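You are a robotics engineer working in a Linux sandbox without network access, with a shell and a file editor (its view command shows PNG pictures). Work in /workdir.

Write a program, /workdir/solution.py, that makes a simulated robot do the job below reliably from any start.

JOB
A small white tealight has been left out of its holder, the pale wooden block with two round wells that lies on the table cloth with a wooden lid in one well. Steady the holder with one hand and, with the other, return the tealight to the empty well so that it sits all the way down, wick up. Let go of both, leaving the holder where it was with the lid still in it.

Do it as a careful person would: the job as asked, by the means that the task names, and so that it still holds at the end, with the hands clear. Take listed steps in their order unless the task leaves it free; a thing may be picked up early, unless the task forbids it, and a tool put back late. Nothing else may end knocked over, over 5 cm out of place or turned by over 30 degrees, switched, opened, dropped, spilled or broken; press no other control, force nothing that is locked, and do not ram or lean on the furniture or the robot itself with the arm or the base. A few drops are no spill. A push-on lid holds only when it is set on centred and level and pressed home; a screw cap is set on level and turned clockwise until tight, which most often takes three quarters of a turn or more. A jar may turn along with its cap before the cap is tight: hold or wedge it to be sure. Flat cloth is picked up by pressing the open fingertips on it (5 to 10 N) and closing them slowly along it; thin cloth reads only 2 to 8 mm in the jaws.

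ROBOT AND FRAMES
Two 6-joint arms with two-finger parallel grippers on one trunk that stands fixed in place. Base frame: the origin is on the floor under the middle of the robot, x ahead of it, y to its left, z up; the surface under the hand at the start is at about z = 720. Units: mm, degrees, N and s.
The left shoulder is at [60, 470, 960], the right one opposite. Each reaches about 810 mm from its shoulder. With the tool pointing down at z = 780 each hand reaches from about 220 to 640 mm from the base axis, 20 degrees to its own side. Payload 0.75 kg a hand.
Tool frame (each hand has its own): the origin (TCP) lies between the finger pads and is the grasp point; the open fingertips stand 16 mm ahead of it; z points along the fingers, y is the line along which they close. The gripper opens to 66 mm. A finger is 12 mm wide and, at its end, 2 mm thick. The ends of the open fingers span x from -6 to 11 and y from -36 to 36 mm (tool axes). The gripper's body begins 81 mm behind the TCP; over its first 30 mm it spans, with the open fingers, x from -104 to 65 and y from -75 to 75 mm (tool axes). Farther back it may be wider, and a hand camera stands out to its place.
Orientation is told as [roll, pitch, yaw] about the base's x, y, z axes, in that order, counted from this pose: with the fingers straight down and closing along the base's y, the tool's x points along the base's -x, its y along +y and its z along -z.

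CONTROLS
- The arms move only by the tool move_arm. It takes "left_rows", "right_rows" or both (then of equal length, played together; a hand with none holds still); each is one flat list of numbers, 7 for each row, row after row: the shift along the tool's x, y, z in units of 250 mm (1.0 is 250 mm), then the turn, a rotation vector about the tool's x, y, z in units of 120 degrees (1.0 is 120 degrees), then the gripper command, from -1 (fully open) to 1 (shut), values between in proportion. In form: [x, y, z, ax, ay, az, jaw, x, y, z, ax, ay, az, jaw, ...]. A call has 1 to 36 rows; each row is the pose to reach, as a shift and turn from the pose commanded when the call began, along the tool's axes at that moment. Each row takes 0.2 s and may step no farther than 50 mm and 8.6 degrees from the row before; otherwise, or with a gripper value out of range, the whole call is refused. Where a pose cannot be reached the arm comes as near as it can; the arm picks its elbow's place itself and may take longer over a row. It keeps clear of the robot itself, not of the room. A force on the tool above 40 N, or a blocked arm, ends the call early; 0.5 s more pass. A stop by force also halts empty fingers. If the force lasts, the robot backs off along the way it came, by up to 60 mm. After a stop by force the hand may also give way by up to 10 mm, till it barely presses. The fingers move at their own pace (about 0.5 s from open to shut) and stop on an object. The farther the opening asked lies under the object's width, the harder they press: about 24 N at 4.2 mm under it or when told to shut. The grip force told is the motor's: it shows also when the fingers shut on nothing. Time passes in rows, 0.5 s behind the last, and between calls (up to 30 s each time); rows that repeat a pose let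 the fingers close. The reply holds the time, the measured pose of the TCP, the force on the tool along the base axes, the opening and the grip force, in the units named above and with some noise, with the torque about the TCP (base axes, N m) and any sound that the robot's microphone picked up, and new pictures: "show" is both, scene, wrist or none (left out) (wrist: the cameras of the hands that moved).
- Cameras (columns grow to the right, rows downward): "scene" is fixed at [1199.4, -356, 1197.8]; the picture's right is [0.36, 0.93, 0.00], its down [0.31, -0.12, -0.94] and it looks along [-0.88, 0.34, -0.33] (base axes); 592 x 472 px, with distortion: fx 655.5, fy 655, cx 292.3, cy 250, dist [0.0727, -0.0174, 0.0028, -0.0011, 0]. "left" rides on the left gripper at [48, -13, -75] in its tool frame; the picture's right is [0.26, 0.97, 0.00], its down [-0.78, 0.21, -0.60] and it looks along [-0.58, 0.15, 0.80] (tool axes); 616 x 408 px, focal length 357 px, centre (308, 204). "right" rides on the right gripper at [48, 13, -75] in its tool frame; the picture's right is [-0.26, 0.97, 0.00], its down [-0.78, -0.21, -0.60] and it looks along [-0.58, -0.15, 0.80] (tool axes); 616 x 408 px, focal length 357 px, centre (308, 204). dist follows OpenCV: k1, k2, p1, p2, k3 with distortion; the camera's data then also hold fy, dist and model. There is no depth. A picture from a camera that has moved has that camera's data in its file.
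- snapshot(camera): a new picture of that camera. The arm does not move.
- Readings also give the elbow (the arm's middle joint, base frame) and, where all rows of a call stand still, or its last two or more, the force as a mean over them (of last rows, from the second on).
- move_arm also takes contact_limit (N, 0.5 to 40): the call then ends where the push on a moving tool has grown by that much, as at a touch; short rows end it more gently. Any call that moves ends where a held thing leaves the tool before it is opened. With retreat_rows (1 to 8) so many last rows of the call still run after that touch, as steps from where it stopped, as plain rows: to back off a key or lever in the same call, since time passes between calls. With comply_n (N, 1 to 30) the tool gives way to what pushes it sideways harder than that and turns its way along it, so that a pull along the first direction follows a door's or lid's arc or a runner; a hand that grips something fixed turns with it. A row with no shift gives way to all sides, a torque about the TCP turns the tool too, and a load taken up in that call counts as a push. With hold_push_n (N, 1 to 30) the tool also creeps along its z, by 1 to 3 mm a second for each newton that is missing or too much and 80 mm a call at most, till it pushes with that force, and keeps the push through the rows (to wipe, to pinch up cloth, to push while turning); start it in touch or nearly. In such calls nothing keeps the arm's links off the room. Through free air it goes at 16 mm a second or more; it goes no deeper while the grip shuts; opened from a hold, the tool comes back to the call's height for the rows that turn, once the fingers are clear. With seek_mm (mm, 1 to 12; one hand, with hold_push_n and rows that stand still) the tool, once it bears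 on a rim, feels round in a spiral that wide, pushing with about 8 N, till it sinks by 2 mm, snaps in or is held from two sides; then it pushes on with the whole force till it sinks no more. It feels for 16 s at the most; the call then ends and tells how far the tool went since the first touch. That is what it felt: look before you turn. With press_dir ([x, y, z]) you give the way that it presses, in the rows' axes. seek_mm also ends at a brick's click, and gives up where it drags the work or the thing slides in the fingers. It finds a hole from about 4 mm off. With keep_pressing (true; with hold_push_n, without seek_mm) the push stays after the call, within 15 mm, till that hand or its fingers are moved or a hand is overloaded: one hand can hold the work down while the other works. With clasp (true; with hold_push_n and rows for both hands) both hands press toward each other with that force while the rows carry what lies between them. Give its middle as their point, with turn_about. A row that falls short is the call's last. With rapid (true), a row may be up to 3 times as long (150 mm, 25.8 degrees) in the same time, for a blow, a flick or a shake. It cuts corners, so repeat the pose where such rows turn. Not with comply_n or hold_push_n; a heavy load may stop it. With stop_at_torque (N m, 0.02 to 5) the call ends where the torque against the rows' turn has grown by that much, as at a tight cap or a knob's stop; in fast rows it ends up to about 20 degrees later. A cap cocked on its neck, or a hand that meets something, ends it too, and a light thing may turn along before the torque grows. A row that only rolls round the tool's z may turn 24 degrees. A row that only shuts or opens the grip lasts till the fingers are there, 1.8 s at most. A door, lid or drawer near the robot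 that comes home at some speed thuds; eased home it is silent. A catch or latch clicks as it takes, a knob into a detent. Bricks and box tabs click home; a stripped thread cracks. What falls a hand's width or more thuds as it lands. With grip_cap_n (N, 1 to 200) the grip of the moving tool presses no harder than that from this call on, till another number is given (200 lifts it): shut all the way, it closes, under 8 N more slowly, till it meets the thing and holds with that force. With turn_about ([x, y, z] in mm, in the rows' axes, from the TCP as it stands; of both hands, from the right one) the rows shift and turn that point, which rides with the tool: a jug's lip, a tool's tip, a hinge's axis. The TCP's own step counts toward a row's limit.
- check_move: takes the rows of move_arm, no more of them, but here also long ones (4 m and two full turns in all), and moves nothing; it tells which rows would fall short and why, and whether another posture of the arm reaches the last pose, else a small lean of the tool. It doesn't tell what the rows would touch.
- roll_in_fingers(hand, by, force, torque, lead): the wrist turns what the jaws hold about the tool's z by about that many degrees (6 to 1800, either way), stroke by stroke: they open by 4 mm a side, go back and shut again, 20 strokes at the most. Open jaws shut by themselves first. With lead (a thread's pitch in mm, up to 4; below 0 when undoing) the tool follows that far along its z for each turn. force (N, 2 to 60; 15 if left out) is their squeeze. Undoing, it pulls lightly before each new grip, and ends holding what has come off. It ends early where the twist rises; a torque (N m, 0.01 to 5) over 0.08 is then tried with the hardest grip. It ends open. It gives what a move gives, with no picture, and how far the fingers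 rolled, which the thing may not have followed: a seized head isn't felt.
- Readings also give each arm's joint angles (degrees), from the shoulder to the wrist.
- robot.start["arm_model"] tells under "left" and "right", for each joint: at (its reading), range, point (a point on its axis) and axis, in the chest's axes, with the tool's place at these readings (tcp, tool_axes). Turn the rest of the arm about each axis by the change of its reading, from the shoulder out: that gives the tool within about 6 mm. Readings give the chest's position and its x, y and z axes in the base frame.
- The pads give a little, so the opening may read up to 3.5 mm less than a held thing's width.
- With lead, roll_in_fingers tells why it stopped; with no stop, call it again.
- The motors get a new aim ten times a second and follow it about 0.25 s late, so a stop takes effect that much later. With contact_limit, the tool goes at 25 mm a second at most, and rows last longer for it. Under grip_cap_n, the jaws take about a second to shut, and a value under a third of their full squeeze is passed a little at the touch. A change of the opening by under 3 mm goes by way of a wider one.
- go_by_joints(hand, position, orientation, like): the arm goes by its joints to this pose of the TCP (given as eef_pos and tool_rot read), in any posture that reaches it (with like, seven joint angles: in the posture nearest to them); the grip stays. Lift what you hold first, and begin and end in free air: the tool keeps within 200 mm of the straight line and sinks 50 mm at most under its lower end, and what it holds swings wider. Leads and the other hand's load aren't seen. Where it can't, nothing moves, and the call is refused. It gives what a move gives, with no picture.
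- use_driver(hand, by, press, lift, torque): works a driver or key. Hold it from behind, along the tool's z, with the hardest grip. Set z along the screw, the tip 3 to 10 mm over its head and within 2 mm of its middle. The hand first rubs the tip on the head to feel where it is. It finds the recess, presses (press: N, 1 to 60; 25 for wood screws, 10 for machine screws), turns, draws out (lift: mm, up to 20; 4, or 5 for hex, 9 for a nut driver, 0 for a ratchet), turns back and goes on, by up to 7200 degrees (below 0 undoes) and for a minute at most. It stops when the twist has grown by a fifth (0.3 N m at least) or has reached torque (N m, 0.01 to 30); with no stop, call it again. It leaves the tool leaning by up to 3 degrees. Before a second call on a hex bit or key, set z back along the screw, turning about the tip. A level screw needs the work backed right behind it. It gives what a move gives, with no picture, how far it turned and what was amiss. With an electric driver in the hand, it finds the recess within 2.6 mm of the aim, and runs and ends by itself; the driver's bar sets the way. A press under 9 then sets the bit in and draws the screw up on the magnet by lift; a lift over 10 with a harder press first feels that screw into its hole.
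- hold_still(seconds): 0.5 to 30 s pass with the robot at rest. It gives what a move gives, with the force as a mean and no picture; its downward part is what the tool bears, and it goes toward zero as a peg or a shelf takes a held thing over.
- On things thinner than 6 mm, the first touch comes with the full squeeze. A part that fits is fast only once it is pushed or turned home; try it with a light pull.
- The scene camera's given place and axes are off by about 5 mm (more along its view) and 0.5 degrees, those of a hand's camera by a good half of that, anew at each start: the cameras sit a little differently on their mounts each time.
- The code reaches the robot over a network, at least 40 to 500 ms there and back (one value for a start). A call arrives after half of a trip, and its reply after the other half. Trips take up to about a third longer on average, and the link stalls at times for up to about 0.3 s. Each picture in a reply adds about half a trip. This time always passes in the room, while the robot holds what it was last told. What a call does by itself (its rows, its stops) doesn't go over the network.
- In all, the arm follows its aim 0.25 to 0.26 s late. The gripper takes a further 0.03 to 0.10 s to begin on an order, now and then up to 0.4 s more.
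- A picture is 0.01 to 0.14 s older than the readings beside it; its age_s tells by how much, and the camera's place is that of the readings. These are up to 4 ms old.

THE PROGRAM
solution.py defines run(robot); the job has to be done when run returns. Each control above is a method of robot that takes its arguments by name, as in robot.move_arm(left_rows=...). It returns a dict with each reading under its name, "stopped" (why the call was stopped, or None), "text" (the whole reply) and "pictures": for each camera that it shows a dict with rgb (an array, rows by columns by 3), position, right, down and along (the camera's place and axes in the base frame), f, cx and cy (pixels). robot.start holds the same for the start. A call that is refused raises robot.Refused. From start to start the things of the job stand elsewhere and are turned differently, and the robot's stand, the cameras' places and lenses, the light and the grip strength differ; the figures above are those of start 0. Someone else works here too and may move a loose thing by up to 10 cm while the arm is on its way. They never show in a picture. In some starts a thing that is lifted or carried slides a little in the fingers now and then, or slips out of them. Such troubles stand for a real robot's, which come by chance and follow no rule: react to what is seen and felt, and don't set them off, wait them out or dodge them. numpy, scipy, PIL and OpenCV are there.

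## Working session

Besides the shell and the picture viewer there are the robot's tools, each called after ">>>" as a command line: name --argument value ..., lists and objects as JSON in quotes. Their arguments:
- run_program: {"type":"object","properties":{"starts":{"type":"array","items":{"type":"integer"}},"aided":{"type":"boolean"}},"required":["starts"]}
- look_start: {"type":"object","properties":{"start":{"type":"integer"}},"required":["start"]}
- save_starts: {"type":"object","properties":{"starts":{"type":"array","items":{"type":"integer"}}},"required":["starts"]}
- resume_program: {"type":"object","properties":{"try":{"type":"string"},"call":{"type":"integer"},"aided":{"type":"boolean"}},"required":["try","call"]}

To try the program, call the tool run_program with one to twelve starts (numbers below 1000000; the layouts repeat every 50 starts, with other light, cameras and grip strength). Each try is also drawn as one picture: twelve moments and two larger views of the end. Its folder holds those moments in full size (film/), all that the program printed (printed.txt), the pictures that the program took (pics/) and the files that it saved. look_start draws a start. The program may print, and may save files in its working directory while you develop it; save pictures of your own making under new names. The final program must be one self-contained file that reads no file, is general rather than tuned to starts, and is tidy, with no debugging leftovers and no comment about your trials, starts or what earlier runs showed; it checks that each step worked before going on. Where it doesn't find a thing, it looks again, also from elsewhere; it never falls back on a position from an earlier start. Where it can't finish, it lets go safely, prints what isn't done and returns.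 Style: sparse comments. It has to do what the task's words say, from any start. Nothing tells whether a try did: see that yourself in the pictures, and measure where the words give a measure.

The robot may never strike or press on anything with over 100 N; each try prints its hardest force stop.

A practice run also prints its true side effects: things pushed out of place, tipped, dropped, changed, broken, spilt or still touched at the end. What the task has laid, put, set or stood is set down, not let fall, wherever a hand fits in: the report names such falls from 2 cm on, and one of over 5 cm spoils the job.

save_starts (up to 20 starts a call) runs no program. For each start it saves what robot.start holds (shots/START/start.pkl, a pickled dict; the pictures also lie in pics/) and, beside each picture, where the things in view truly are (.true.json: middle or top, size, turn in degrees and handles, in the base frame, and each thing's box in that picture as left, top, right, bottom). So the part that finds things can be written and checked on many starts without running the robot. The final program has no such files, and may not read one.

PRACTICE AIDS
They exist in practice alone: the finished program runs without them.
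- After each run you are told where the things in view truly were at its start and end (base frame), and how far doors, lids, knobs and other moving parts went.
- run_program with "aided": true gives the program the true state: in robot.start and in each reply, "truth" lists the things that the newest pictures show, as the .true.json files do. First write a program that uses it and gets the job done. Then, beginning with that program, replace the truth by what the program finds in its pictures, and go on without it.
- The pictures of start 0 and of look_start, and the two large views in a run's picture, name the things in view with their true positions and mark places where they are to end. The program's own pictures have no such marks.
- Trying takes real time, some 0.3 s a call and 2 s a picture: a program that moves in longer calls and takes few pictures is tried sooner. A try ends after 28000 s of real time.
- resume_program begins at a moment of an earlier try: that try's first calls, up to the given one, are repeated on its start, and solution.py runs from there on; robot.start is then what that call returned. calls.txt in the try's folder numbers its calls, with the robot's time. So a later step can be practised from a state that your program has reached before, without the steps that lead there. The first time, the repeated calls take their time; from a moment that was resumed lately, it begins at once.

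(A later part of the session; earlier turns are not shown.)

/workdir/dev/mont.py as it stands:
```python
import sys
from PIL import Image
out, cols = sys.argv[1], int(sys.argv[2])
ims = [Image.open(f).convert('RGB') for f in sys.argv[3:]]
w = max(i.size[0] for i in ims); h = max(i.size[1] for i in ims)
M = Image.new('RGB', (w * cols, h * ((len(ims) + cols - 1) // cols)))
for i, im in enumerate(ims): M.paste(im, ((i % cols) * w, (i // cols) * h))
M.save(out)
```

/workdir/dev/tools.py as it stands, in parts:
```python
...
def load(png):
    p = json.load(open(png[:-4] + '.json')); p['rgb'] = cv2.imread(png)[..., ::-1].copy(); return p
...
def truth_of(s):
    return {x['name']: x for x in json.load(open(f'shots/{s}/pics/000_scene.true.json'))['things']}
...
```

```bash
cd /workdir; cat runs/007_start15/printed.txt; cat runs/007_start15/calls.txt; ls runs/007_start15 runs/007_start15/pics; cat dev/cal.py
```

```text
tilt 31 az -50.31906845638947
  [1] 5.5 left near miss [-1.5   1.63 -3.66] [0.29 0.13 0.37] F [-8.6 10.8  4.6] 66.0 0.1
  [1] 5.5 right near miss [-0.78  2.34 -0.93] [ 0.51  0.56 -0.05] F [-14.2  -4.8   6.1] 66.0 0.0
HL [475.85 -47.19 753.53] [-0.35  4.73 94.32] 0.9354210442239587
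H [469.14 -50.59 744.03] [-2.97 -0.04 89.8 ] 0.9490229396771452
  [2] 8.4 right holder miss [ 0.13 -1.65 -1.5 ] [-0.49 -0.26  0.29] F [-10.9  -7.1   7.2] 66.0 0.0
H [467.42 -49.8  744.98] [-3.13 -0.07 89.74] 0.9194539249146759 0.9388888888888889 off [-27.4   -1.91  35.32]
  [3] 10.5 right holder miss [ 0.87 -0.17 -1.15] [-0.02  0.26 -0.08] F [-11.8  -7.3   8.1] 66.0 0.0
H [466.09 -48.84 745.67] [-3.32  0.04 89.79] 0.8705088613568361 1.0 off [-11.09  -2.09  11.89]
  [4] 12.4 right holder miss [-0.38 -1.34  0.26] [ 0.18  0.   -0.13] F [-11.   -7.5   8.1] 66.0 0.0
H [464.67 -48.94 746.44] [-3.11 -0.21 90.78] 0.5389804209360589 1.0 off [-1.25 -0.4  -0.39]
  [5] grip right 44.6 12.5
    truth [('wooden h', [471.0, -50.0, 736.0], -90.0, 0), ('tealight', [494.0, 85.0, 728.0], -35.0, 0)]
  [6] 17.3 left scout miss [ 0.19  3.14 -0.67] [0.31 0.21 0.12] F [-13.6  13.8   3.8] 66.0 0.1
HL [477.93 -46.58 754.58] [-0.04  4.36 95.05] 0.8773119470584934 0.85
  [7] 19.8 left near miss [-0.59 -1.99 -3.74] [ 0.    0.4  -0.31] F [ 11.6 -10.7  -6.1] 66.0 0.2
  [8] 21.8 left cup miss [ 0.48 -0.59  3.98] [-0.46 -0.36 -0.03] F [-11.1   7.2   5.7] 66.0 0.1
T [498.79  89.85 738.29] [-2.6   2.45  0.  ] 0.8540119490657928 0.9224137931034483 off [-20.18  -0.58  47.92]
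  [9] 23.8 left cup miss [1.95 0.84 1.68] [ 0.1  -0.23  0.2 ] F [-11.4   9.3   4.4] 66.0 0.1
T [499.19  90.62 738.17] [-3.74  2.59  0.  ] 0.7950254885374449 1.0 off [-6.88  0.95 23.87]
  [10] 25.9 left cup miss [-0.36 -2.65 -0.75] [-0.03  0.38 -0.08] F [-8.2  5.3  6.6] 66.0 0.0
T [499.48  91.56 738.22] [-3.49  1.99  0.  ] 0.793387059033143 1.0 off [ 1.85 -3.06  2.94]
  [11] 27.6 left cup miss [-1.46  2.23 -1.5 ] [0.06 0.44 0.18] F [ 4.4 -2.4  3. ] 66.0 0.0
T [500.    92.   738.35] [-2.4   2.06  0.  ] 0.8256853448169305 0.9021739130434783 off [-2.68  0.17 -1.58]
  [12] grip left 36.7 15.9
    truth [('wooden h', [472.0, -49.0, 736.0], -89.0, 0), ('tealight', [496.0, 86.0, 729.0], -36.0, 0)]
    cup [-3.33 -0.06  9.54] [-30.03  -0.74 -48.8 ] 0.91
  [13] 33.3 left lift miss [-1.2 -0.5 -1.5] [ 0.12  0.29 -0.25] F [10.  -8.7 -8.9] 36.7 16.4
    truth [('wooden h', [472.0, -49.0, 736.0], -89.0, 0), ('tealight', [495.0, 87.0, 771.0], -36.0, 0)]
    cup [-3.72  0.06 10.12] [-29.12  -0.45 -49.35] 0.83
  [14] 36.3 left over miss [ 0.85 -1.6  -0.06] [ 0.1  -0.26  0.26] F [-13.8  16.3   3.5] 36.7 15.7
    truth [('wooden h', [472.0, -49.0, 736.0], -89.0, 0), ('tealight', [473.0, -29.0, 770.0], -44.0, 1)]
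    cup [-3.18 -0.07 10.11] [-29.08  -1.38 -49.35] 0.89 H [476.78 -45.31 755.69] [-0.01  4.57 95.24] 0.87 0.37 foot [3.06 0.4  9.57] axis [ 0.01 -1.39]
  [15] 38.4 left over miss [-1.14 -0.62 -0.6 ] [ 0.23 -0.25 -0.13] F [ 3.1 -4.6  4.2] 36.7 15.7
    truth [('wooden h', [472.0, -49.0, 736.0], -89.0, 0), ('tealight', [469.0, -28.0, 765.0], -44.0, 1)]
    cup [-3.08  0.01  9.79] [-29.1   -0.73 -49.36] 0.88 H [477.99 -45.   755.21] [ 0.16  4.49 95.23] 0.86 0.32 foot [-0.71 -2.49  4.88] axis [-0.17  0.33]
  [16] 40.3 left over miss [0.85 0.8  3.1 ] [-0.25  0.25 -0.13] F [-11.   11.4   3.5] 36.7 15.8
    truth [('wooden h', [472.0, -49.0, 736.0], -89.0, 0), ('tealight', [473.0, -26.0, 765.0], -44.0, 1)]
    cup [-3.12  0.02  9.71] [-29.07  -0.47 -49.37] 0.94 H [478.23 -45.93 754.88] [ 0.06  4.73 95.21] 0.82 0.31 foot [-1.04  0.95  5.72] axis [-0.    0.43]
  [17] 42.4 left over miss [0.5  0.77 1.32] [-0.07  0.04 -0.19] F [-9.1 11.8  5. ] 36.7 15.4
    truth [('wooden h', [472.0, -49.0, 736.0], -89.0, 0), ('tealight', [473.0, -27.0, 763.0], -44.0, 1)]
    cup [-3.71  0.08  9.61] [-29.04  -0.56 -49.39] 0.95 H [478.37 -45.59 755.34] [ 0.06  4.74 95.2 ] 0.87 0.32 foot [0.3  0.57 3.29] axis [-0.04 -0.04]
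  [18] 44.5 left over miss [ 1.21 -0.64  2.73] [-0.08 -0.59  0.39] F [-4.1  4.3  8.4] 36.7 15.6
    truth [('wooden h', [472.0, -49.0, 736.0], -90.0, 0), ('tealight', [473.0, -28.0, 761.0], -44.0, 0)]
    cup [-3.26  0.12  9.62] [-29.13  -0.46 -49.34] 0.93 H [478.24 -45.02 755.07] [ 0.25  4.66 95.14] 0.89 0.33 foot [1.54 0.41 0.76] axis [-0.52 -0.3 ]
  [19] 46.8 left over miss [ 3.29 -2.24  6.67] [-0.59 -0.01 -0.  ] F [-16.9  17.9  12.4] 36.7 16.2
    truth [('wooden h', [473.0, -50.0, 736.0], -90.0, 0), ('tealight', [475.0, -30.0, 761.0], -44.0, 0)]
    cup [-3.08  0.01  9.76] [-29.1   -0.34 -49.36] 0.89 H [479.59 -46.49 755.02] [ 0.42  4.73 94.97] 0.85 0.33 foot [1.92 0.42 0.59] axis [-0.69  0.31]
  [20] grip left 50.6 0.0
    truth [('wooden h', [473.0, -50.0, 736.0], -90.0, 0), ('tealight', [473.0, -28.0, 754.0], -43.0, 18)]
  [21] 51.0 left after miss [ -3.6   3.5 -10.9] [1.03 0.95 0.  ] F [-0.7  1.7 -8.8] 50.7 0.0
    truth [('wooden h', [473.0, -50.0, 736.0], -90.0, 0), ('tealight', [473.0, -28.0, 754.0], -43.0, 18)]
1 5.5 s move_arm
2 8.4 s move_arm
3 10.5 s move_arm
4 12.4 s move_arm
5 15.3 s move_arm
6 17.3 s move_arm
7 19.8 s move_arm
8 21.8 s move_arm
9 23.8 s move_arm
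10 25.9 s move_arm
11 27.6 s move_arm
12 30.8 s move_arm
13 33.3 s move_arm
14 36.3 s move_arm
15 38.4 s move_arm
16 40.3 s move_arm
17 42.4 s move_arm
18 44.5 s move_arm
19 46.8 s move_arm
20 48.6 s move_arm
21 51.0 s move_arm
runs/007_start15:
calls.txt
film
film.png
log.pkl
pics
printed.txt
solution.py

runs/007_start15/pics:
000_left.json
000_left.png
000_right.json
000_right.png
000_scene.json
000_scene.png
001_left.json
001_left.png
001_right.json
001_right.png
003_right.json
003_right.png
004_right.json
004_right.png
005_right.json
005_right.png
007_right.json
007_right.png
007_scene.json
007_scene.png
008_left.json
008_left.png
009_left.json
009_left.png
010_left.json
010_left.png
012_left.json
012_left.png
013_left.json
013_left.png
014_left.json
014_left.png
016_left.json
016_left.png
017_left.json
017_left.png
019_left.json
019_left.png
020_left.json
020_left.png
022_left.json
022_left.png
023_left.json
023_left.png
024_left.json
024_left.png
026_left.json
026_left.png
027_left.json
027_left.png
027_scene.json
027_scene.png
028_left.json
028_left.png
028_scene.json
028_scene.png
import sys; sys.path.insert(0,'dev')
from tools import *; import V as M; from V import *
logs=[pickle.load(open(f,'rb')) for f in sorted(sum([glob.glob(f'runs/{r}_start*/log.pkl') for r in sys.argv[1:]],[]))]
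def getp(n): return M.BLOCK[int(n[-1])] if n.startswith('BLOCK_D') else getattr(M,n)
def setp(n,v):
    if n.startswith('BLOCK_D'): M.BLOCK[int(n[-1])]=v
    else: setattr(M,n,v)
HV=[];TV=[]
for log in logs:
    last={}
    for tag,n,r,m in log:
        for h,pic in r['pictures'].items():
            if h=='scene':continue
            V=View(pic,m[h])
            if (h=='right' and tag in('near','holder')) or (h=='left' and (tag=='scout' or n==1)):
                F=search_holder(V) if h not in last else fit_model(V,holder_edges,last[h].R,last[h].t,stiffness(5,2,2),slide=30)
                if F is not None and F.support>.8: HV.append([V,F,h+tag]);last[h]=F
            elif h=='left' and tag in ('cup','lift','over') or (h=='left' and tag=='near'):
                p,R=tool_of(r,'left')
                if tag in('lift','over'): F=fit_model(V,cup_edges,R@cR,p+R@ct,stiffness(3,3,20),slide=8)
                else: F=search_cup(V) if tag=='near' else fit_model(V,cup_edges,last['T'].R,last['T'].t,stiffness(5,2,20),slide=30)
                if F is not None and F.support>.75:
                    last['T']=F;cR,ct=R.T@F.R,R.T@(F.t-p)
                    TV.append([V,F,tag])
def calib(S,model,names,sel=lambda x:True):
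    S=[s for s in S if sel(s)];print(len(S),'views')
    for it in range(4):
        A=np.eye(len(names))*1;b=np.zeros(len(names));rs=[]
        for s in S:
            V,F,_=s;F=s[1]=fit_model(V,model,F.R,F.t,stiffness(20,10,20),reaches=(3,2,2))
            E,P,uv,nrm,r,w,J=F.debug;eye=F.R.T@(V.C-F.t);u0=place_edges(V,model(eye),F.R,F.t)[1]
            if len(u0)!=len(uv):continue
            D=[]
            try:
                for n in names:
                    v=getp(n);setp(n,v+.01);u1=place_edges(V,model(eye),F.R,F.t)[1];setp(n,v);D.append(((u1-u0)*nrm).sum(1)/.01)
            except ValueError: continue
            D=np.array(D).T;w=w/(1+(r/.7)**2)**2;Hh=np.linalg.inv(J.T@(J*w[:,None])+stiffness(20,10,20))
            D=D-J@Hh@(J.T@(D*w[:,None]));A+=D.T@(D*w[:,None]);b+=D.T@(w*r);rs.append(np.sqrt((w*r*r).sum()/w.sum()))
        d=np.linalg.solve(A,b)
        for n,x in zip(names,d):setp(n,getp(n)+x)
    print({n:round(float(getp(n)),2) for n in names},np.mean(rs))
calib(HV,M.holder_edges,['WELL_R','WELL_X','BLOCK_D1','BLOCK_D2','BLOCK_ROUND'])
calib(HV,M.holder_edges,['WELL_R','WELL_X','BLOCK_D1','BLOCK_D2','BLOCK_ROUND'],lambda s:'left' in s[2])
calib(HV,M.holder_edges,['WELL_R','WELL_X','BLOCK_D1','BLOCK_D2','BLOCK_ROUND'],lambda s:'right' in s[2])
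calib(TV,M.cup_edges,['CUP_H','RIM_R','FOOT_R','SIDE_R'],lambda s:s[2] in('over','lift'))
calib(TV,M.cup_edges,['CUP_H','RIM_R','FOOT_R','SIDE_R'],lambda s:s[2]=='cup' and np.linalg.norm(s[0].C-s[1].t)<135)
calib(TV,M.cup_edges,['CUP_H','WAX_DROP','FOOT_R'],lambda s:np.linalg.norm(s[0].C-s[1].t)>135)
```

```bash
cd /workdir; cat runs/007_start4/printed.txt | tail -40; cat runs/007_start7/printed.txt | tail -40
```

```text
    truth [('wooden h', [423.0, -50.0, 736.0], -89.0, 0), ('tealight', [435.0, 163.0, 728.0], -22.0, 0)]
  [6] 14.5 left scout miss [-2.42  1.69 -1.28] [ 0.36  0.5  -0.09] F [-11.6  14.6   3.5] 66.0 0.0
HL [424.24 -46.7  748.03] [ 0.28 -1.6  89.7 ] 0.8124999999999999 0.8111111111111111
  [7] 17.6 left near miss [-0.41 -1.43  1.42] [-0.77 -0.41  0.09] F [ 8.7 -7.  -9.7] 66.0 0.0
  [8] 19.4 left cup miss [-0.26  0.82 -1.42] [ 0.24  0.43 -0.16] F [-8.2  9.3  4.2] 66.0 0.1
T [435.31 165.36 734.31] [1.47 0.15 0.  ] 0.8812957397335405 0.9482758620689655 off [-20.7    0.35  42.79]
  [9] 21.1 left cup miss [ 0.55 -1.31  0.53] [ 0.17 -0.07 -0.12] F [-8.2  9.2  7.3] 66.0 0.0
T [435.31 165.22 734.78] [1.28 0.38 0.  ] 0.9012189697124289 1.0 off [-6.83 -0.56 22.09]
  [10] 22.5 left cup miss [-0.46 -0.14  0.19] [-0.24 -0.2  -0.01] F [-7.6  7.2  8.9] 66.0 0.1
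T [435.23 164.65 735.19] [1.45 0.31 0.  ] 0.9117099601286269 0.8913043478260869 off [-0.57  0.09  3.77]
  [11] 23.8 left cup miss [ 0.15  0.57 -0.03] [0.17 0.17 0.1 ] F [-7.2 10.   6.9] 66.0 0.0
T [435.36 164.58 734.98] [1.55 0.15 0.  ] 0.8727657423217805 0.8478260869565217 off [-0.39  0.51  0.17]
  [12] grip left 36.9 12.2
    truth [('wooden h', [423.0, -48.0, 736.0], -89.0, 0), ('tealight', [436.0, 164.0, 728.0], -22.0, 0)]
    cup [ 2.06  0.95 10.51] [-28.46  -0.23 -49.73] 0.89
  [13] 28.6 left lift miss [-1.3  0.8 -1.6] [ 0.2  -0.03  0.2 ] F [ 9.3 -7.6 -9.5] 36.9 12.1
    truth [('wooden h', [423.0, -48.0, 736.0], -89.0, 0), ('tealight', [434.0, 165.0, 771.0], -22.0, 0)]
    cup [ 2.16  0.78 10.7 ] [-28.24  -0.19 -49.86] 0.96
  [14] 32.3 left over miss [ 1.22  2.59 -0.96] [ 0.08 -0.19 -0.05] F [-11.6  16.2   3.9] 36.9 12.5
    truth [('wooden h', [423.0, -48.0, 736.0], -89.0, 0), ('tealight', [424.0, -26.0, 770.0], -37.0, 0)]
    cup [ 2.06  0.81 10.65] [-28.32  -0.48 -49.81] 0.91 H [425.12 -45.35 748.21] [ 0.06 -1.4  89.86] 0.81 0.34 foot [-0.61  1.22 10.04] axis [ 0.24 -0.65]
  [15] 34.0 left over miss [ 0.14 -1.1   0.37] [-0.09 -0.09  0.07] F [ 2.7 -4.4  3.6] 36.9 12.7
    truth [('wooden h', [424.0, -48.0, 736.0], -89.0, 0), ('tealight', [423.0, -28.0, 765.0], -37.0, 1)]
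    cup [ 2.25  0.74 10.51] [-28.28  -0.47 -49.83] 0.92 H [424.96 -45.3  748.43] [ 0.03 -1.42 89.84] 0.76 0.34 foot [ 0.92 -0.52  5.2 ] axis [-0.14  0.01]
  [16] 35.5 left over miss [-0.13 -0.05  0.18] [-0.14  0.13 -0.02] F [-2.2  1.4  4.1] 36.9 12.5
    truth [('wooden h', [424.0, -48.0, 736.0], -89.0, 0), ('tealight', [423.0, -27.0, 762.0], -37.0, 1)]
    cup [ 2.62  0.97 10.56] [-28.37  -0.24 -49.79] 0.96 H [425.14 -45.28 748.33] [ 0.1  -1.34 89.82] 0.87 0.31 foot [-0.45 -0.21  2.05] axis [0.01 0.33]
  [17] 36.7 left over miss [0.39 0.92 0.26] [ 0.64 -0.2  -0.04] F [-10.6  16.7   4.5] 36.9 12.2
    truth [('wooden h', [424.0, -48.0, 736.0], -89.0, 0), ('tealight', [424.0, -26.0, 763.0], -37.0, 0)]
    cup [ 1.98  0.75 10.46] [-28.3   -0.28 -49.82] 0.97 H [425.18 -45.52 748.48] [ 0.03 -1.47 89.76] 0.93 0.32 foot [-0.34  1.01  2.46] axis [ 0.34 -0.49]
  [18] 38.4 left over miss [ 0.32 -0.33  0.59] [-0.21  0.24 -0.18] F [ 2.  -3.6  4.8] 36.9 11.9
    truth [('wooden h', [424.0, -48.0, 736.0], -89.0, 0), ('tealight', [424.0, -27.0, 759.0], -37.0, 1)]
    cup [ 2.16  0.63 10.59] [-28.3   -0.16 -49.82] 0.85 H [425.17 -45.35 748.37] [-0.02 -1.31 89.62] 0.88 0.23 foot [ 0.49 -0.37 -1.45] axis [0.04 0.31]
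  [19] 40.1 left over miss [-0.93 -0.6  -0.45] [-0.02  0.26  0.06] F [0.1 0.  6.6] 36.9 13.0
    truth [('wooden h', [424.0, -48.0, 736.0], -89.0, 0), ('tealight', [423.0, -27.0, 754.0], -37.0, 1)]
    cup [ 2.21  0.96 10.4 ] [-28.29  -0.07 -49.83] 0.66 H [425.42 -45.17 748.36] [ 0.14 -1.3  89.65] 0.76 0.29 foot [-0.29 -1.19 -6.32] axis [-0.    0.29]
  [20] grip left 49.6 0.1
    truth [('wooden h', [424.0, -48.0, 736.0], -89.0, 0), ('tealight', [423.0, -27.0, 743.0], -37.0, 0)]
  [21] 43.8 left after miss [-0.7  1.6 -5.4] [0.48 0.02 0.15] F [ 0.2  1.4 -8.7] 49.9 0.0
    truth [('wooden h', [424.0, -48.0, 736.0], -89.0, 0), ('tealight', [423.0, -27.0, 743.0], -37.0, 0)]
    truth [('wooden h', [422.0, -100.0, 737.0], -89.0, 0), ('tealight', [453.0, 96.0, 728.0], -22.0, 0)]
  [6] 16.9 left scout miss [-2.05 -0.63 -1.27] [ 0.28  0.11 -0.21] F [-13.3  18.1   2.5] 66.1 0.1
HL [424.66 -99.15 754.25] [ 0.75  2.25 91.96] 0.8882970418953585 0.8666666666666667
  [7] 19.9 left near miss [-3.78 -1.53  3.36] [-0.43  0.42 -0.01] F [ 10.2 -12.1  -6.4] 66.1 0.1
  [8] 22.3 left cup miss [ 0.55  0.93 -1.06] [-0.03 -0.06  0.22] F [-12.3   9.    3.4] 66.1 0.1
T [454.77  97.32 736.96] [-0.59  1.48  0.  ] 0.9343979841705154 1.0 off [-20.95   1.26  43.25]
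  [9] 24.3 left cup miss [ 0.25  0.5  -1.34] [ 0.2   0.24 -0.12] F [-9.5  8.2  5.9] 66.1 0.0
T [455.21  97.66 737.31] [-1.08  1.67  0.  ] 0.8972068814782783 1.0 off [-8.22  0.04 20.3 ]
  [10] 26.1 left cup miss [0.63 0.83 1.51] [ 0.15 -0.26  0.02] F [-9.5  7.   6.8] 66.1 0.1
T [455.46  97.79 737.57] [-1.4   1.63  0.  ] 0.8673574963941469 0.9565217391304348 off [-0.21  0.71  5.27]
  [11] 27.8 left cup miss [ 0.1  -1.39 -0.13] [-0.1   0.16 -0.12] F [-10.3   6.9   6.9] 66.1 0.0
T [455.37  97.56 737.62] [-0.89  1.64  0.  ] 0.877354435025828 0.9021739130434783 off [ 0.93 -0.7  -0.21]
  [12] grip left 37.0 12.8
    truth [('wooden h', [422.0, -99.0, 736.0], -89.0, 0), ('tealight', [453.0, 96.0, 729.0], -22.0, 0)]
    cup [ 4.45 -0.61  9.15] [-29.66  -0.81 -49.02] 0.96
  [13] 33.5 left lift miss [-1.7  1.2 -1.7] [ 0.07  0.21 -0.15] F [ 9.7 -9.5 -9.2] 37.0 12.2
    truth [('wooden h', [422.0, -99.0, 736.0], -89.0, 0), ('tealight', [452.0, 97.0, 771.0], -22.0, 0)]
    cup [ 4.76 -0.19  9.69] [-29.44  -0.8  -49.15] 0.96
  [14] 37.3 left over miss [-0.25  0.88 -2.11] [ 0.73 -0.43 -0.09] F [-13.3  21.    2.9] 36.7 12.4
    truth [('wooden h', [422.0, -99.0, 736.0], -89.0, 0), ('tealight', [423.0, -77.0, 768.0], -33.0, 0)]
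    cup [ 5.3   0.03 10.04] [-28.95  -0.22 -49.45] 0.95 H [424.36 -99.03 754.14] [ 0.78  2.55 92.08] 0.81 0.34 foot [-0.93  0.9   8.48] axis [-0.13 -0.45]
  [15] 39.1 left over miss [-0.68 -0.93 -0.25] [ 0.04  0.34 -0.15] F [-15.1  20.5   3.3] 36.7 12.6
    truth [('wooden h', [422.0, -98.0, 736.0], -89.0, 0), ('tealight', [421.0, -79.0, 764.0], -33.0, 1)]
    cup [ 5.63 -0.18  9.8 ] [-28.9   -0.03 -49.48] 0.96 H [423.96 -97.71 754.69] [ 0.93  2.28 92.04] 0.85 0.36 foot [ 1.36 -1.71  4.1 ] axis [-0.07  0.65]
  [16] 41.0 left over miss [-0.12  0.8  -1.86] [-0.04  0.04  0.18] F [ 15.6 -22.2  -6.5] 36.7 12.5
    truth [('wooden h', [422.0, -98.0, 736.0], -89.0, 0), ('tealight', [422.0, -76.0, 760.0], -33.0, 1)]
    cup [ 5.33 -0.12 10.33] [-28.77   0.04 -49.55] 0.93 H [424.59 -98.55 754.5 ] [ 1.06  2.1  91.97] 0.91 0.26 foot [-1.22  0.25 -0.05] axis [-0.33  0.23]
  [17] 42.8 left over miss [ 0.46 -0.25  1.85] [ 0.05 -0.07 -0.02] F [-13.8  21.7   3.6] 36.7 12.4
    truth [('wooden h', [422.0, -98.0, 736.0], -89.0, 0), ('tealight', [423.0, -78.0, 764.0], -33.0, 1)]
    cup [ 5.33 -0.35  9.7 ] [-28.84  -0.09 -49.51] 0.98 H [423.89 -97.7  755.22] [ 1.    2.17 92.2 ] 0.86 0.36 foot [1.23 0.31 3.72] axis [ 0.17 -0.25]
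  [18] 44.9 left over miss [-0.18 -0.05  0.1 ] [-0.12 -0.09 -0.06] F [ 2.3 -5.3  4.8] 36.7 12.4
    truth [('wooden h', [422.0, -98.0, 736.0], -89.0, 0), ('tealight', [422.0, -77.0, 758.0], -33.0, 1)]
    cup [ 5.02 -0.39 10.46] [-28.67   0.   -49.61] 0.68 H [424.48 -97.82 754.78] [ 1.08  2.18 91.99] 0.76 0.27 foot [ 0.31 -0.73 -2.  ] axis [-0.43  0.02]
  [19] 46.9 left over miss [0.57 0.01 2.12] [-0.14 -0.03  0.21] F [-8.9 14.9  4.9] 36.7 12.2
    truth [('wooden h', [422.0, -98.0, 736.0], -89.0, 0), ('tealight', [423.0, -76.0, 757.0], -33.0, 1)]
    cup [ 5.18 -0.3  10.49] [-28.54   0.01 -49.69] 0.67 H [424.51 -98.68 754.59] [ 1.09  2.15 91.94] 0.82 0.27 foot [-0.52  0.86 -3.77] axis [-0.31  0.07]
  [20] grip left 49.8 0.0
    truth [('wooden h', [422.0, -98.0, 736.0], -89.0, 0), ('tealight', [423.0, -76.0, 743.0], -33.0, 0)]
  [21] 51.7 left after miss [ 0.   0.4 -7.3] [ 0.44  0.42 -0.25] F [-1.7  2.1 -8.8] 49.8 0.2
    truth [('wooden h', [422.0, -98.0, 736.0], -89.0, 0), ('tealight', [423.0, -76.0, 743.0], -33.0, 0)]
```

```bash
cd /workdir; P=runs/007_start15/pics; python3 dev/mont.py /tmp/a.png 3 $P/005_right.png $P/008_left.png $P/014_left.png $P/020_left.png $P/026_left.png $P/028_left.png $P/027_scene.png $P/028_scene.png runs/007_start4/pics/$(ls runs/007_start4/pics | grep left.png | tail -1)
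```

```text
(no output)
```

View /tmp/a.png

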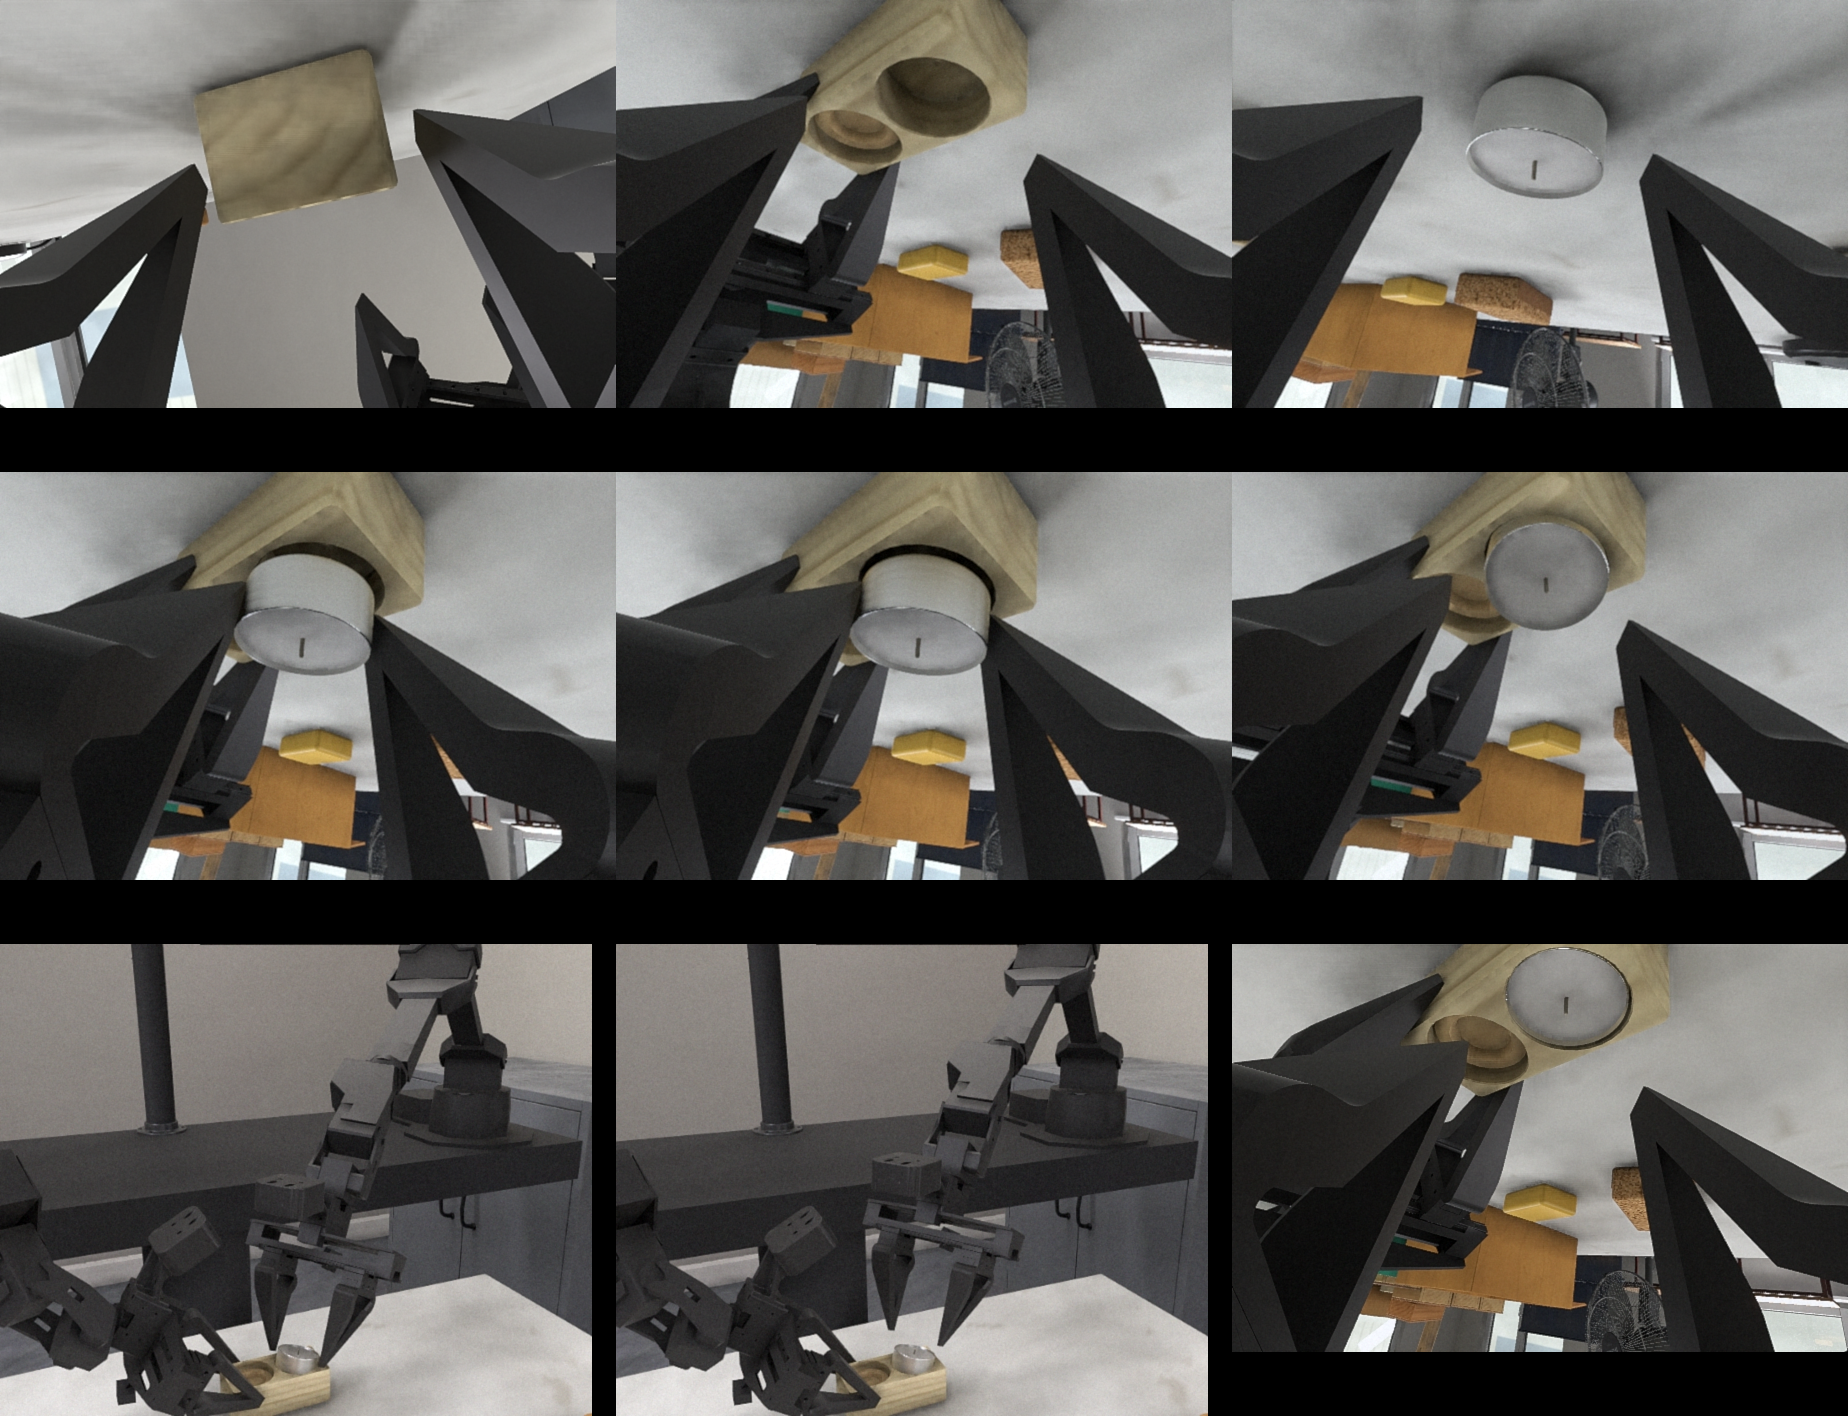

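```bash
cd /workdir; df -h . | tail -1; nproc; python3 - <<'E'
import sys; sys.path.insert(0,'dev')
from tools import *
s=pickle.load(open('shots/0/start.pkl','rb'))
print(s.keys())
for h in ('left','right'):
    for k,v in s['arm_model'][h].items(): print(h,k,v)
for i in range(20):
    t=truth_of(i); T=np.array(t['tealight']['centre']); H=np.array(t['wooden holder block']['centre'])
    o=sorted([(round(np.linalg.norm((np.array(x['centre'])-T)[:2])),n,x['centre'],x['size']) for n,x in t.items() if 'centre' in x and n not in('tealight','wooden holder block') and 'lid' not in n and 'cloth' not in n])[:1]
    print(i,T[:2],H[:2],round(np.linalg.norm(T[:2]-[60,470])),o)
print(json.dumps(truth_of(0))[:2500])
log=pickle.load(open('runs/007_start15/log.pkl','rb'))
print(log[11][2]['text']); print(log[11][2].keys())
E
```

```text
/dev/vda        252G  1.6G   80G   2% /
2
dict_keys(['stopped', 'text', 'time_s', 'left_eef_pos', 'left_tool_rot', 'left_contact_force', 'left_ft_torque', 'left_gripper_width', 'left_grip_force', 'left_joint angles', 'left_elbow', 'right_eef_pos', 'right_tool_rot', 'right_contact_force', 'right_ft_torque', 'right_gripper_width', 'right_grip_force', 'right_joint angles', 'right_elbow', 'chest position', 'chest axes', 'pictures', 'arm_model'])
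left at [50.9, 11.71, 0.0, 79.61, -0.03, 89.4, 50.83]
left range [[-175.0, 175.0], [-104.0, 70.0], [0.0, 0.0], [2.0, 178.0], [-175.0, 175.0], [-105.0, 126.0], [-175.0, 175.0]]
left point [[60.0, 470.0, -48.0], [60.0, 470.0, 0.0], [60.0, 470.0, 0.0], [135.2, 377.5, 281.7], [261.3, 222.3, 277.0], [324.4, 144.7, 274.7], [323.6, 145.8, 170.0]]
left axis [[0.0, 0.0, -1.0], [0.776, 0.6307, 0.0], [0.0, 0.0, 0.0], [0.776, 0.6307, 0.0], [-0.6306, 0.7758, 0.0231], [0.776, 0.6307, 0.0005], [0.0077, -0.0101, 0.9999]]
left slides [False, False, False, False, False, False, False]
left tcp [322.9, 146.8, 75.0]
left tool_axes [[-1.0, 0.0004, 0.0069], [0.0004, 0.9999, 0.0101], [-0.0069, 0.0101, -0.9999]]
right at [42.0, 12.91, 0.0, 79.77, 0.1, 88.09, 41.85]
right range [[-175.0, 175.0], [-104.0, 70.0], [0.0, 0.0], [2.0, 178.0], [-175.0, 175.0], [-105.0, 126.0], [-175.0, 175.0]]
right point [[60.0, -470.0, -48.1], [60.0, -470.0, 0.0], [60.0, -470.0, 0.0], [153.0, -386.3, 279.1], [301.4, -252.6, 269.7], [375.7, -185.8, 265.0], [374.5, -186.6, 160.3]]
right axis [[0.0, 0.0, 1.0], [-0.6691, 0.7432, 0.0], [0.0, 0.0, 0.0], [-0.6691, 0.7432, 0.0], [0.7424, 0.6684, -0.0469], [-0.669, 0.7432, 0.0017], [-0.0112, -0.0078, -0.9999]]
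right slides [False, False, False, False, False, False, False]
right tcp [373.5, -187.4, 65.3]
right tool_axes [[-0.9999, -0.0017, 0.0104], [-0.0018, 1.0, -0.0078], [-0.0104, -0.0078, -0.9999]]Traceback (most recent call last):
  File "<stdin>", line 9, in <module>
KeyError: 'size'
```

```bash
cd /workdir; python3 - <<'E'
import sys; sys.path.insert(0,'dev')
from tools import *
for i in range(20):
    t=truth_of(i); T=np.array(t['tealight']['centre']); H=np.array(t['wooden holder block']['centre'])
    o=sorted([(round(np.linalg.norm((np.array(x['centre'])-T)[:2])),n,x['centre']) for n,x in t.items() if 'centre' in x and n not in('tealight','wooden holder block') and 'lid' not in n and 'cloth' not in n])[:1]
    print(i,T[:2],H[:2],round(np.linalg.norm(T[:2]-[60,470])),o)
print(json.dumps(truth_of(0))[:1800])
log=pickle.load(open('runs/007_start15/log.pkl','rb'))
print(log[11][2]['text'][:900]); print(log[11][2].keys())
E
```

```text
0 [337.  59.] [420. -50.] 496 [(289, 'felt waxing block', [600.0, 180.0, 735.0])]
1 [373.  40.] [ 420. -100.] 532 [(244, 'felt waxing block', [600.0, 130.0, 735.0])]
2 [508.   2.] [420. -50.] 648 [(191, 'sanding block', [670.0, -100.0, 735.0])]
3 [398. 103.] [470. -50.] 499 [(264, 'felt waxing block', [650.0, 180.0, 735.0])]
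4 [435. 163.] [420. -50.] 485 [(166, 'felt waxing block', [600.0, 180.0, 735.0])]
5 [389. 155.] [420.   0.] 455 [(224, 'felt waxing block', [600.0, 230.0, 735.0])]
6 [499.   2.] [420. -50.] 642 [(199, 'sanding block', [670.0, -100.0, 735.0])]
7 [453.  96.] [ 420. -100.] 543 [(151, 'felt waxing block', [600.0, 130.0, 735.0])]
8 [357.  25.] [ 420. -100.] 535 [(265, 'felt waxing block', [600.0, 130.0, 735.0])]
9 [461.  29.] [420. -50.] 596 [(205, 'felt waxing block', [600.0, 180.0, 735.0])]
10 [459.  26.] [ 420. -100.] 597 [(175, 'felt waxing block', [600.0, 130.0, 735.0])]
11 [325. 106.] [ 420. -100.] 450 [(276, 'felt waxing block', [600.0, 130.0, 735.0])]
12 [535.  46.] [420. -50.] 637 [(149, 'felt waxing block', [600.0, 180.0, 735.0])]
13 [567.  49.] [470. -50.] 659 [(155, 'felt waxing block', [650.0, 180.0, 735.0])]
14 [525. 100.] [ 420. -100.] 594 [(81, 'felt waxing block', [600.0, 130.0, 735.0])]
15 [494.  85.] [470. -50.] 580 [(183, 'felt waxing block', [650.0, 180.0, 735.0])]
16 [346. -13.] [420. -50.] 561 [(319, 'felt waxing block', [600.0, 180.0, 735.0])]
17 [536.  82.] [ 470. -100.] 614 [(124, 'felt waxing block', [650.0, 130.0, 735.0])]
18 [495. 132.] [420. -50.] 551 [(115, 'felt waxing block', [600.0, 180.0, 735.0])]
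19 [339. 164.] [370.   0.] 414 [(221, 'felt waxing block', [550.0, 230.0, 735.0])]
{"wooden holder block": {"name": "wooden holder block", "centre": [420.0, -50.0, 736.0], "size": [92.0, 45.0, 33.0], "yaw": -90.0, "tilt": 0, "foot_top_z": [720.0, 753.0], "box": [254, 340, 325, 385]}, "tealight": {"name": "tealight", "centre": [337.0, 59.0, 728.0], "size": [38.0, 38.0, 17.0], "yaw": -14.0, "tilt": 0, "foot_top_z": [720.0, 737.0], "box": [323, 320, 346, 340]}, "block": {"name": "block", "top": [420.0, -29.0, 735.0], "size": [39.0, 39.0], "yaw": -90.0}, "round wooden lid": {"name": "round wooden lid", "centre": [420.0, -72.0, 740.0], "size": [38.0, 38.0, 11.0], "yaw": -90.0, "tilt": 0, "foot_top_z": [735.0, 746.0], "box": [263, 353, 288, 361]}, "beeswax block": {"name": "beeswax block", "centre": [650.0, -230.0, 732.0], "size": [75.0, 50.0, 24.0], "yaw": -78.0, "tilt": 0, "foot_top_z": [720.0, 744.0], "box": [165, 468, 250, 502]}, "foil wrapping sheet": {"name": "foil wrapping sheet", "centre": [410.0, -450.0, 721.0], "corners": [[495.0, -367.0, 721.0], [338.0, -355.0, 721.0], [324.0, -534.0, 720.0], [484.0, -545.0, 720.0]], "top_z": 726.0, "own_corners": [[338.0, -355.0, 721.0], [324.0, -534.0, 720.0], [484.0, -545.0, 720.0], [495.0, -367.0, 721.0]], "lies_open": 1.0, "box": [-24, 384, 61, 467]}, "felt waxing block": {"name": "felt waxing block", "centre": [600.0, 180.0, 735.0], "size": [60.0, 42.0, 30.0], "yaw": -98.0, "tilt": 0, "foot_top_z": [720.0, 750.0], "box": [474, 378, 532, 418]}, "sanding block": {"name": "sanding block", "centre": [670.0, -100.0, 735.0], "size": [110.0, 62.0, 30.0], "yaw": -15.0, "tilt": 0, "foot_top_z": [720.0, 750.0], "box": [296, 437, 370, 501]}}
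time_s: 30.8
left_eef_pos: [496.0, 98.9, 744.9]
left_tool_rot: [-4.6, -31.5, -38.2]
left_contact_force: [3.1, -1.9, 3.8]
left_mean force: [3.04, -2.26, 3.03]
left_ft_torque: [0.15, 0.4, -0.06]
left_gripper_width: 36.7
left_grip_force: 15.9
left_joint angles: [38.9, 45.7, 0.0, 89.4, 17.6, 14.1, -16.6]
left_elbow: [259.0, 308.9, 1127.0]
right_eef_pos: [466.9, -82.6, 743.9]
right_tool_rot: [-3.7, -52.0, 92.7]
right_contact_force: [-2.1, -2.7, 4.7]
right_mean force: [-2.74, -2.21, 4.99]
right_ft_torque: [0.05, 0.06, 0.06]
right_gripper_width: 44.6
right_grip_force: 12.6
right_joint angles: [29.8, 51.8, 0.0, 88.8, 84.1, 42.4, -129.8]
right_elbow: [297.1, -334.9, 1098.9]
left joints allow a turn about the tool's z of: [160.0, -190.0]
chest position: [-0.1, -0.0, 959.9]
chest axes: [[1.0, 0.0, 0.0001], [0.0, 1.0, 0.0], [-0.0001, 0.0, 1.0]]
dict_keys(['stopped', 'text', 'time_s', 'left_eef_pos', 'left_tool_rot', 'left_contact_force', 'left_mean force', 'left_ft_torque', 'left_gripper_width', 'left_grip_force', 'left_joint angles', 'left_elbow', 'right_eef_pos', 'right_tool_rot', 'right_contact_force', 'right_mean force', 'right_ft_torque', 'right_gripper_width', 'right_grip_force', 'right_joint angles', 'right_elbow', "left joints allow a turn about the tool's z of", 'chest position', 'chest axes', 'truth', 'pictures'])
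```

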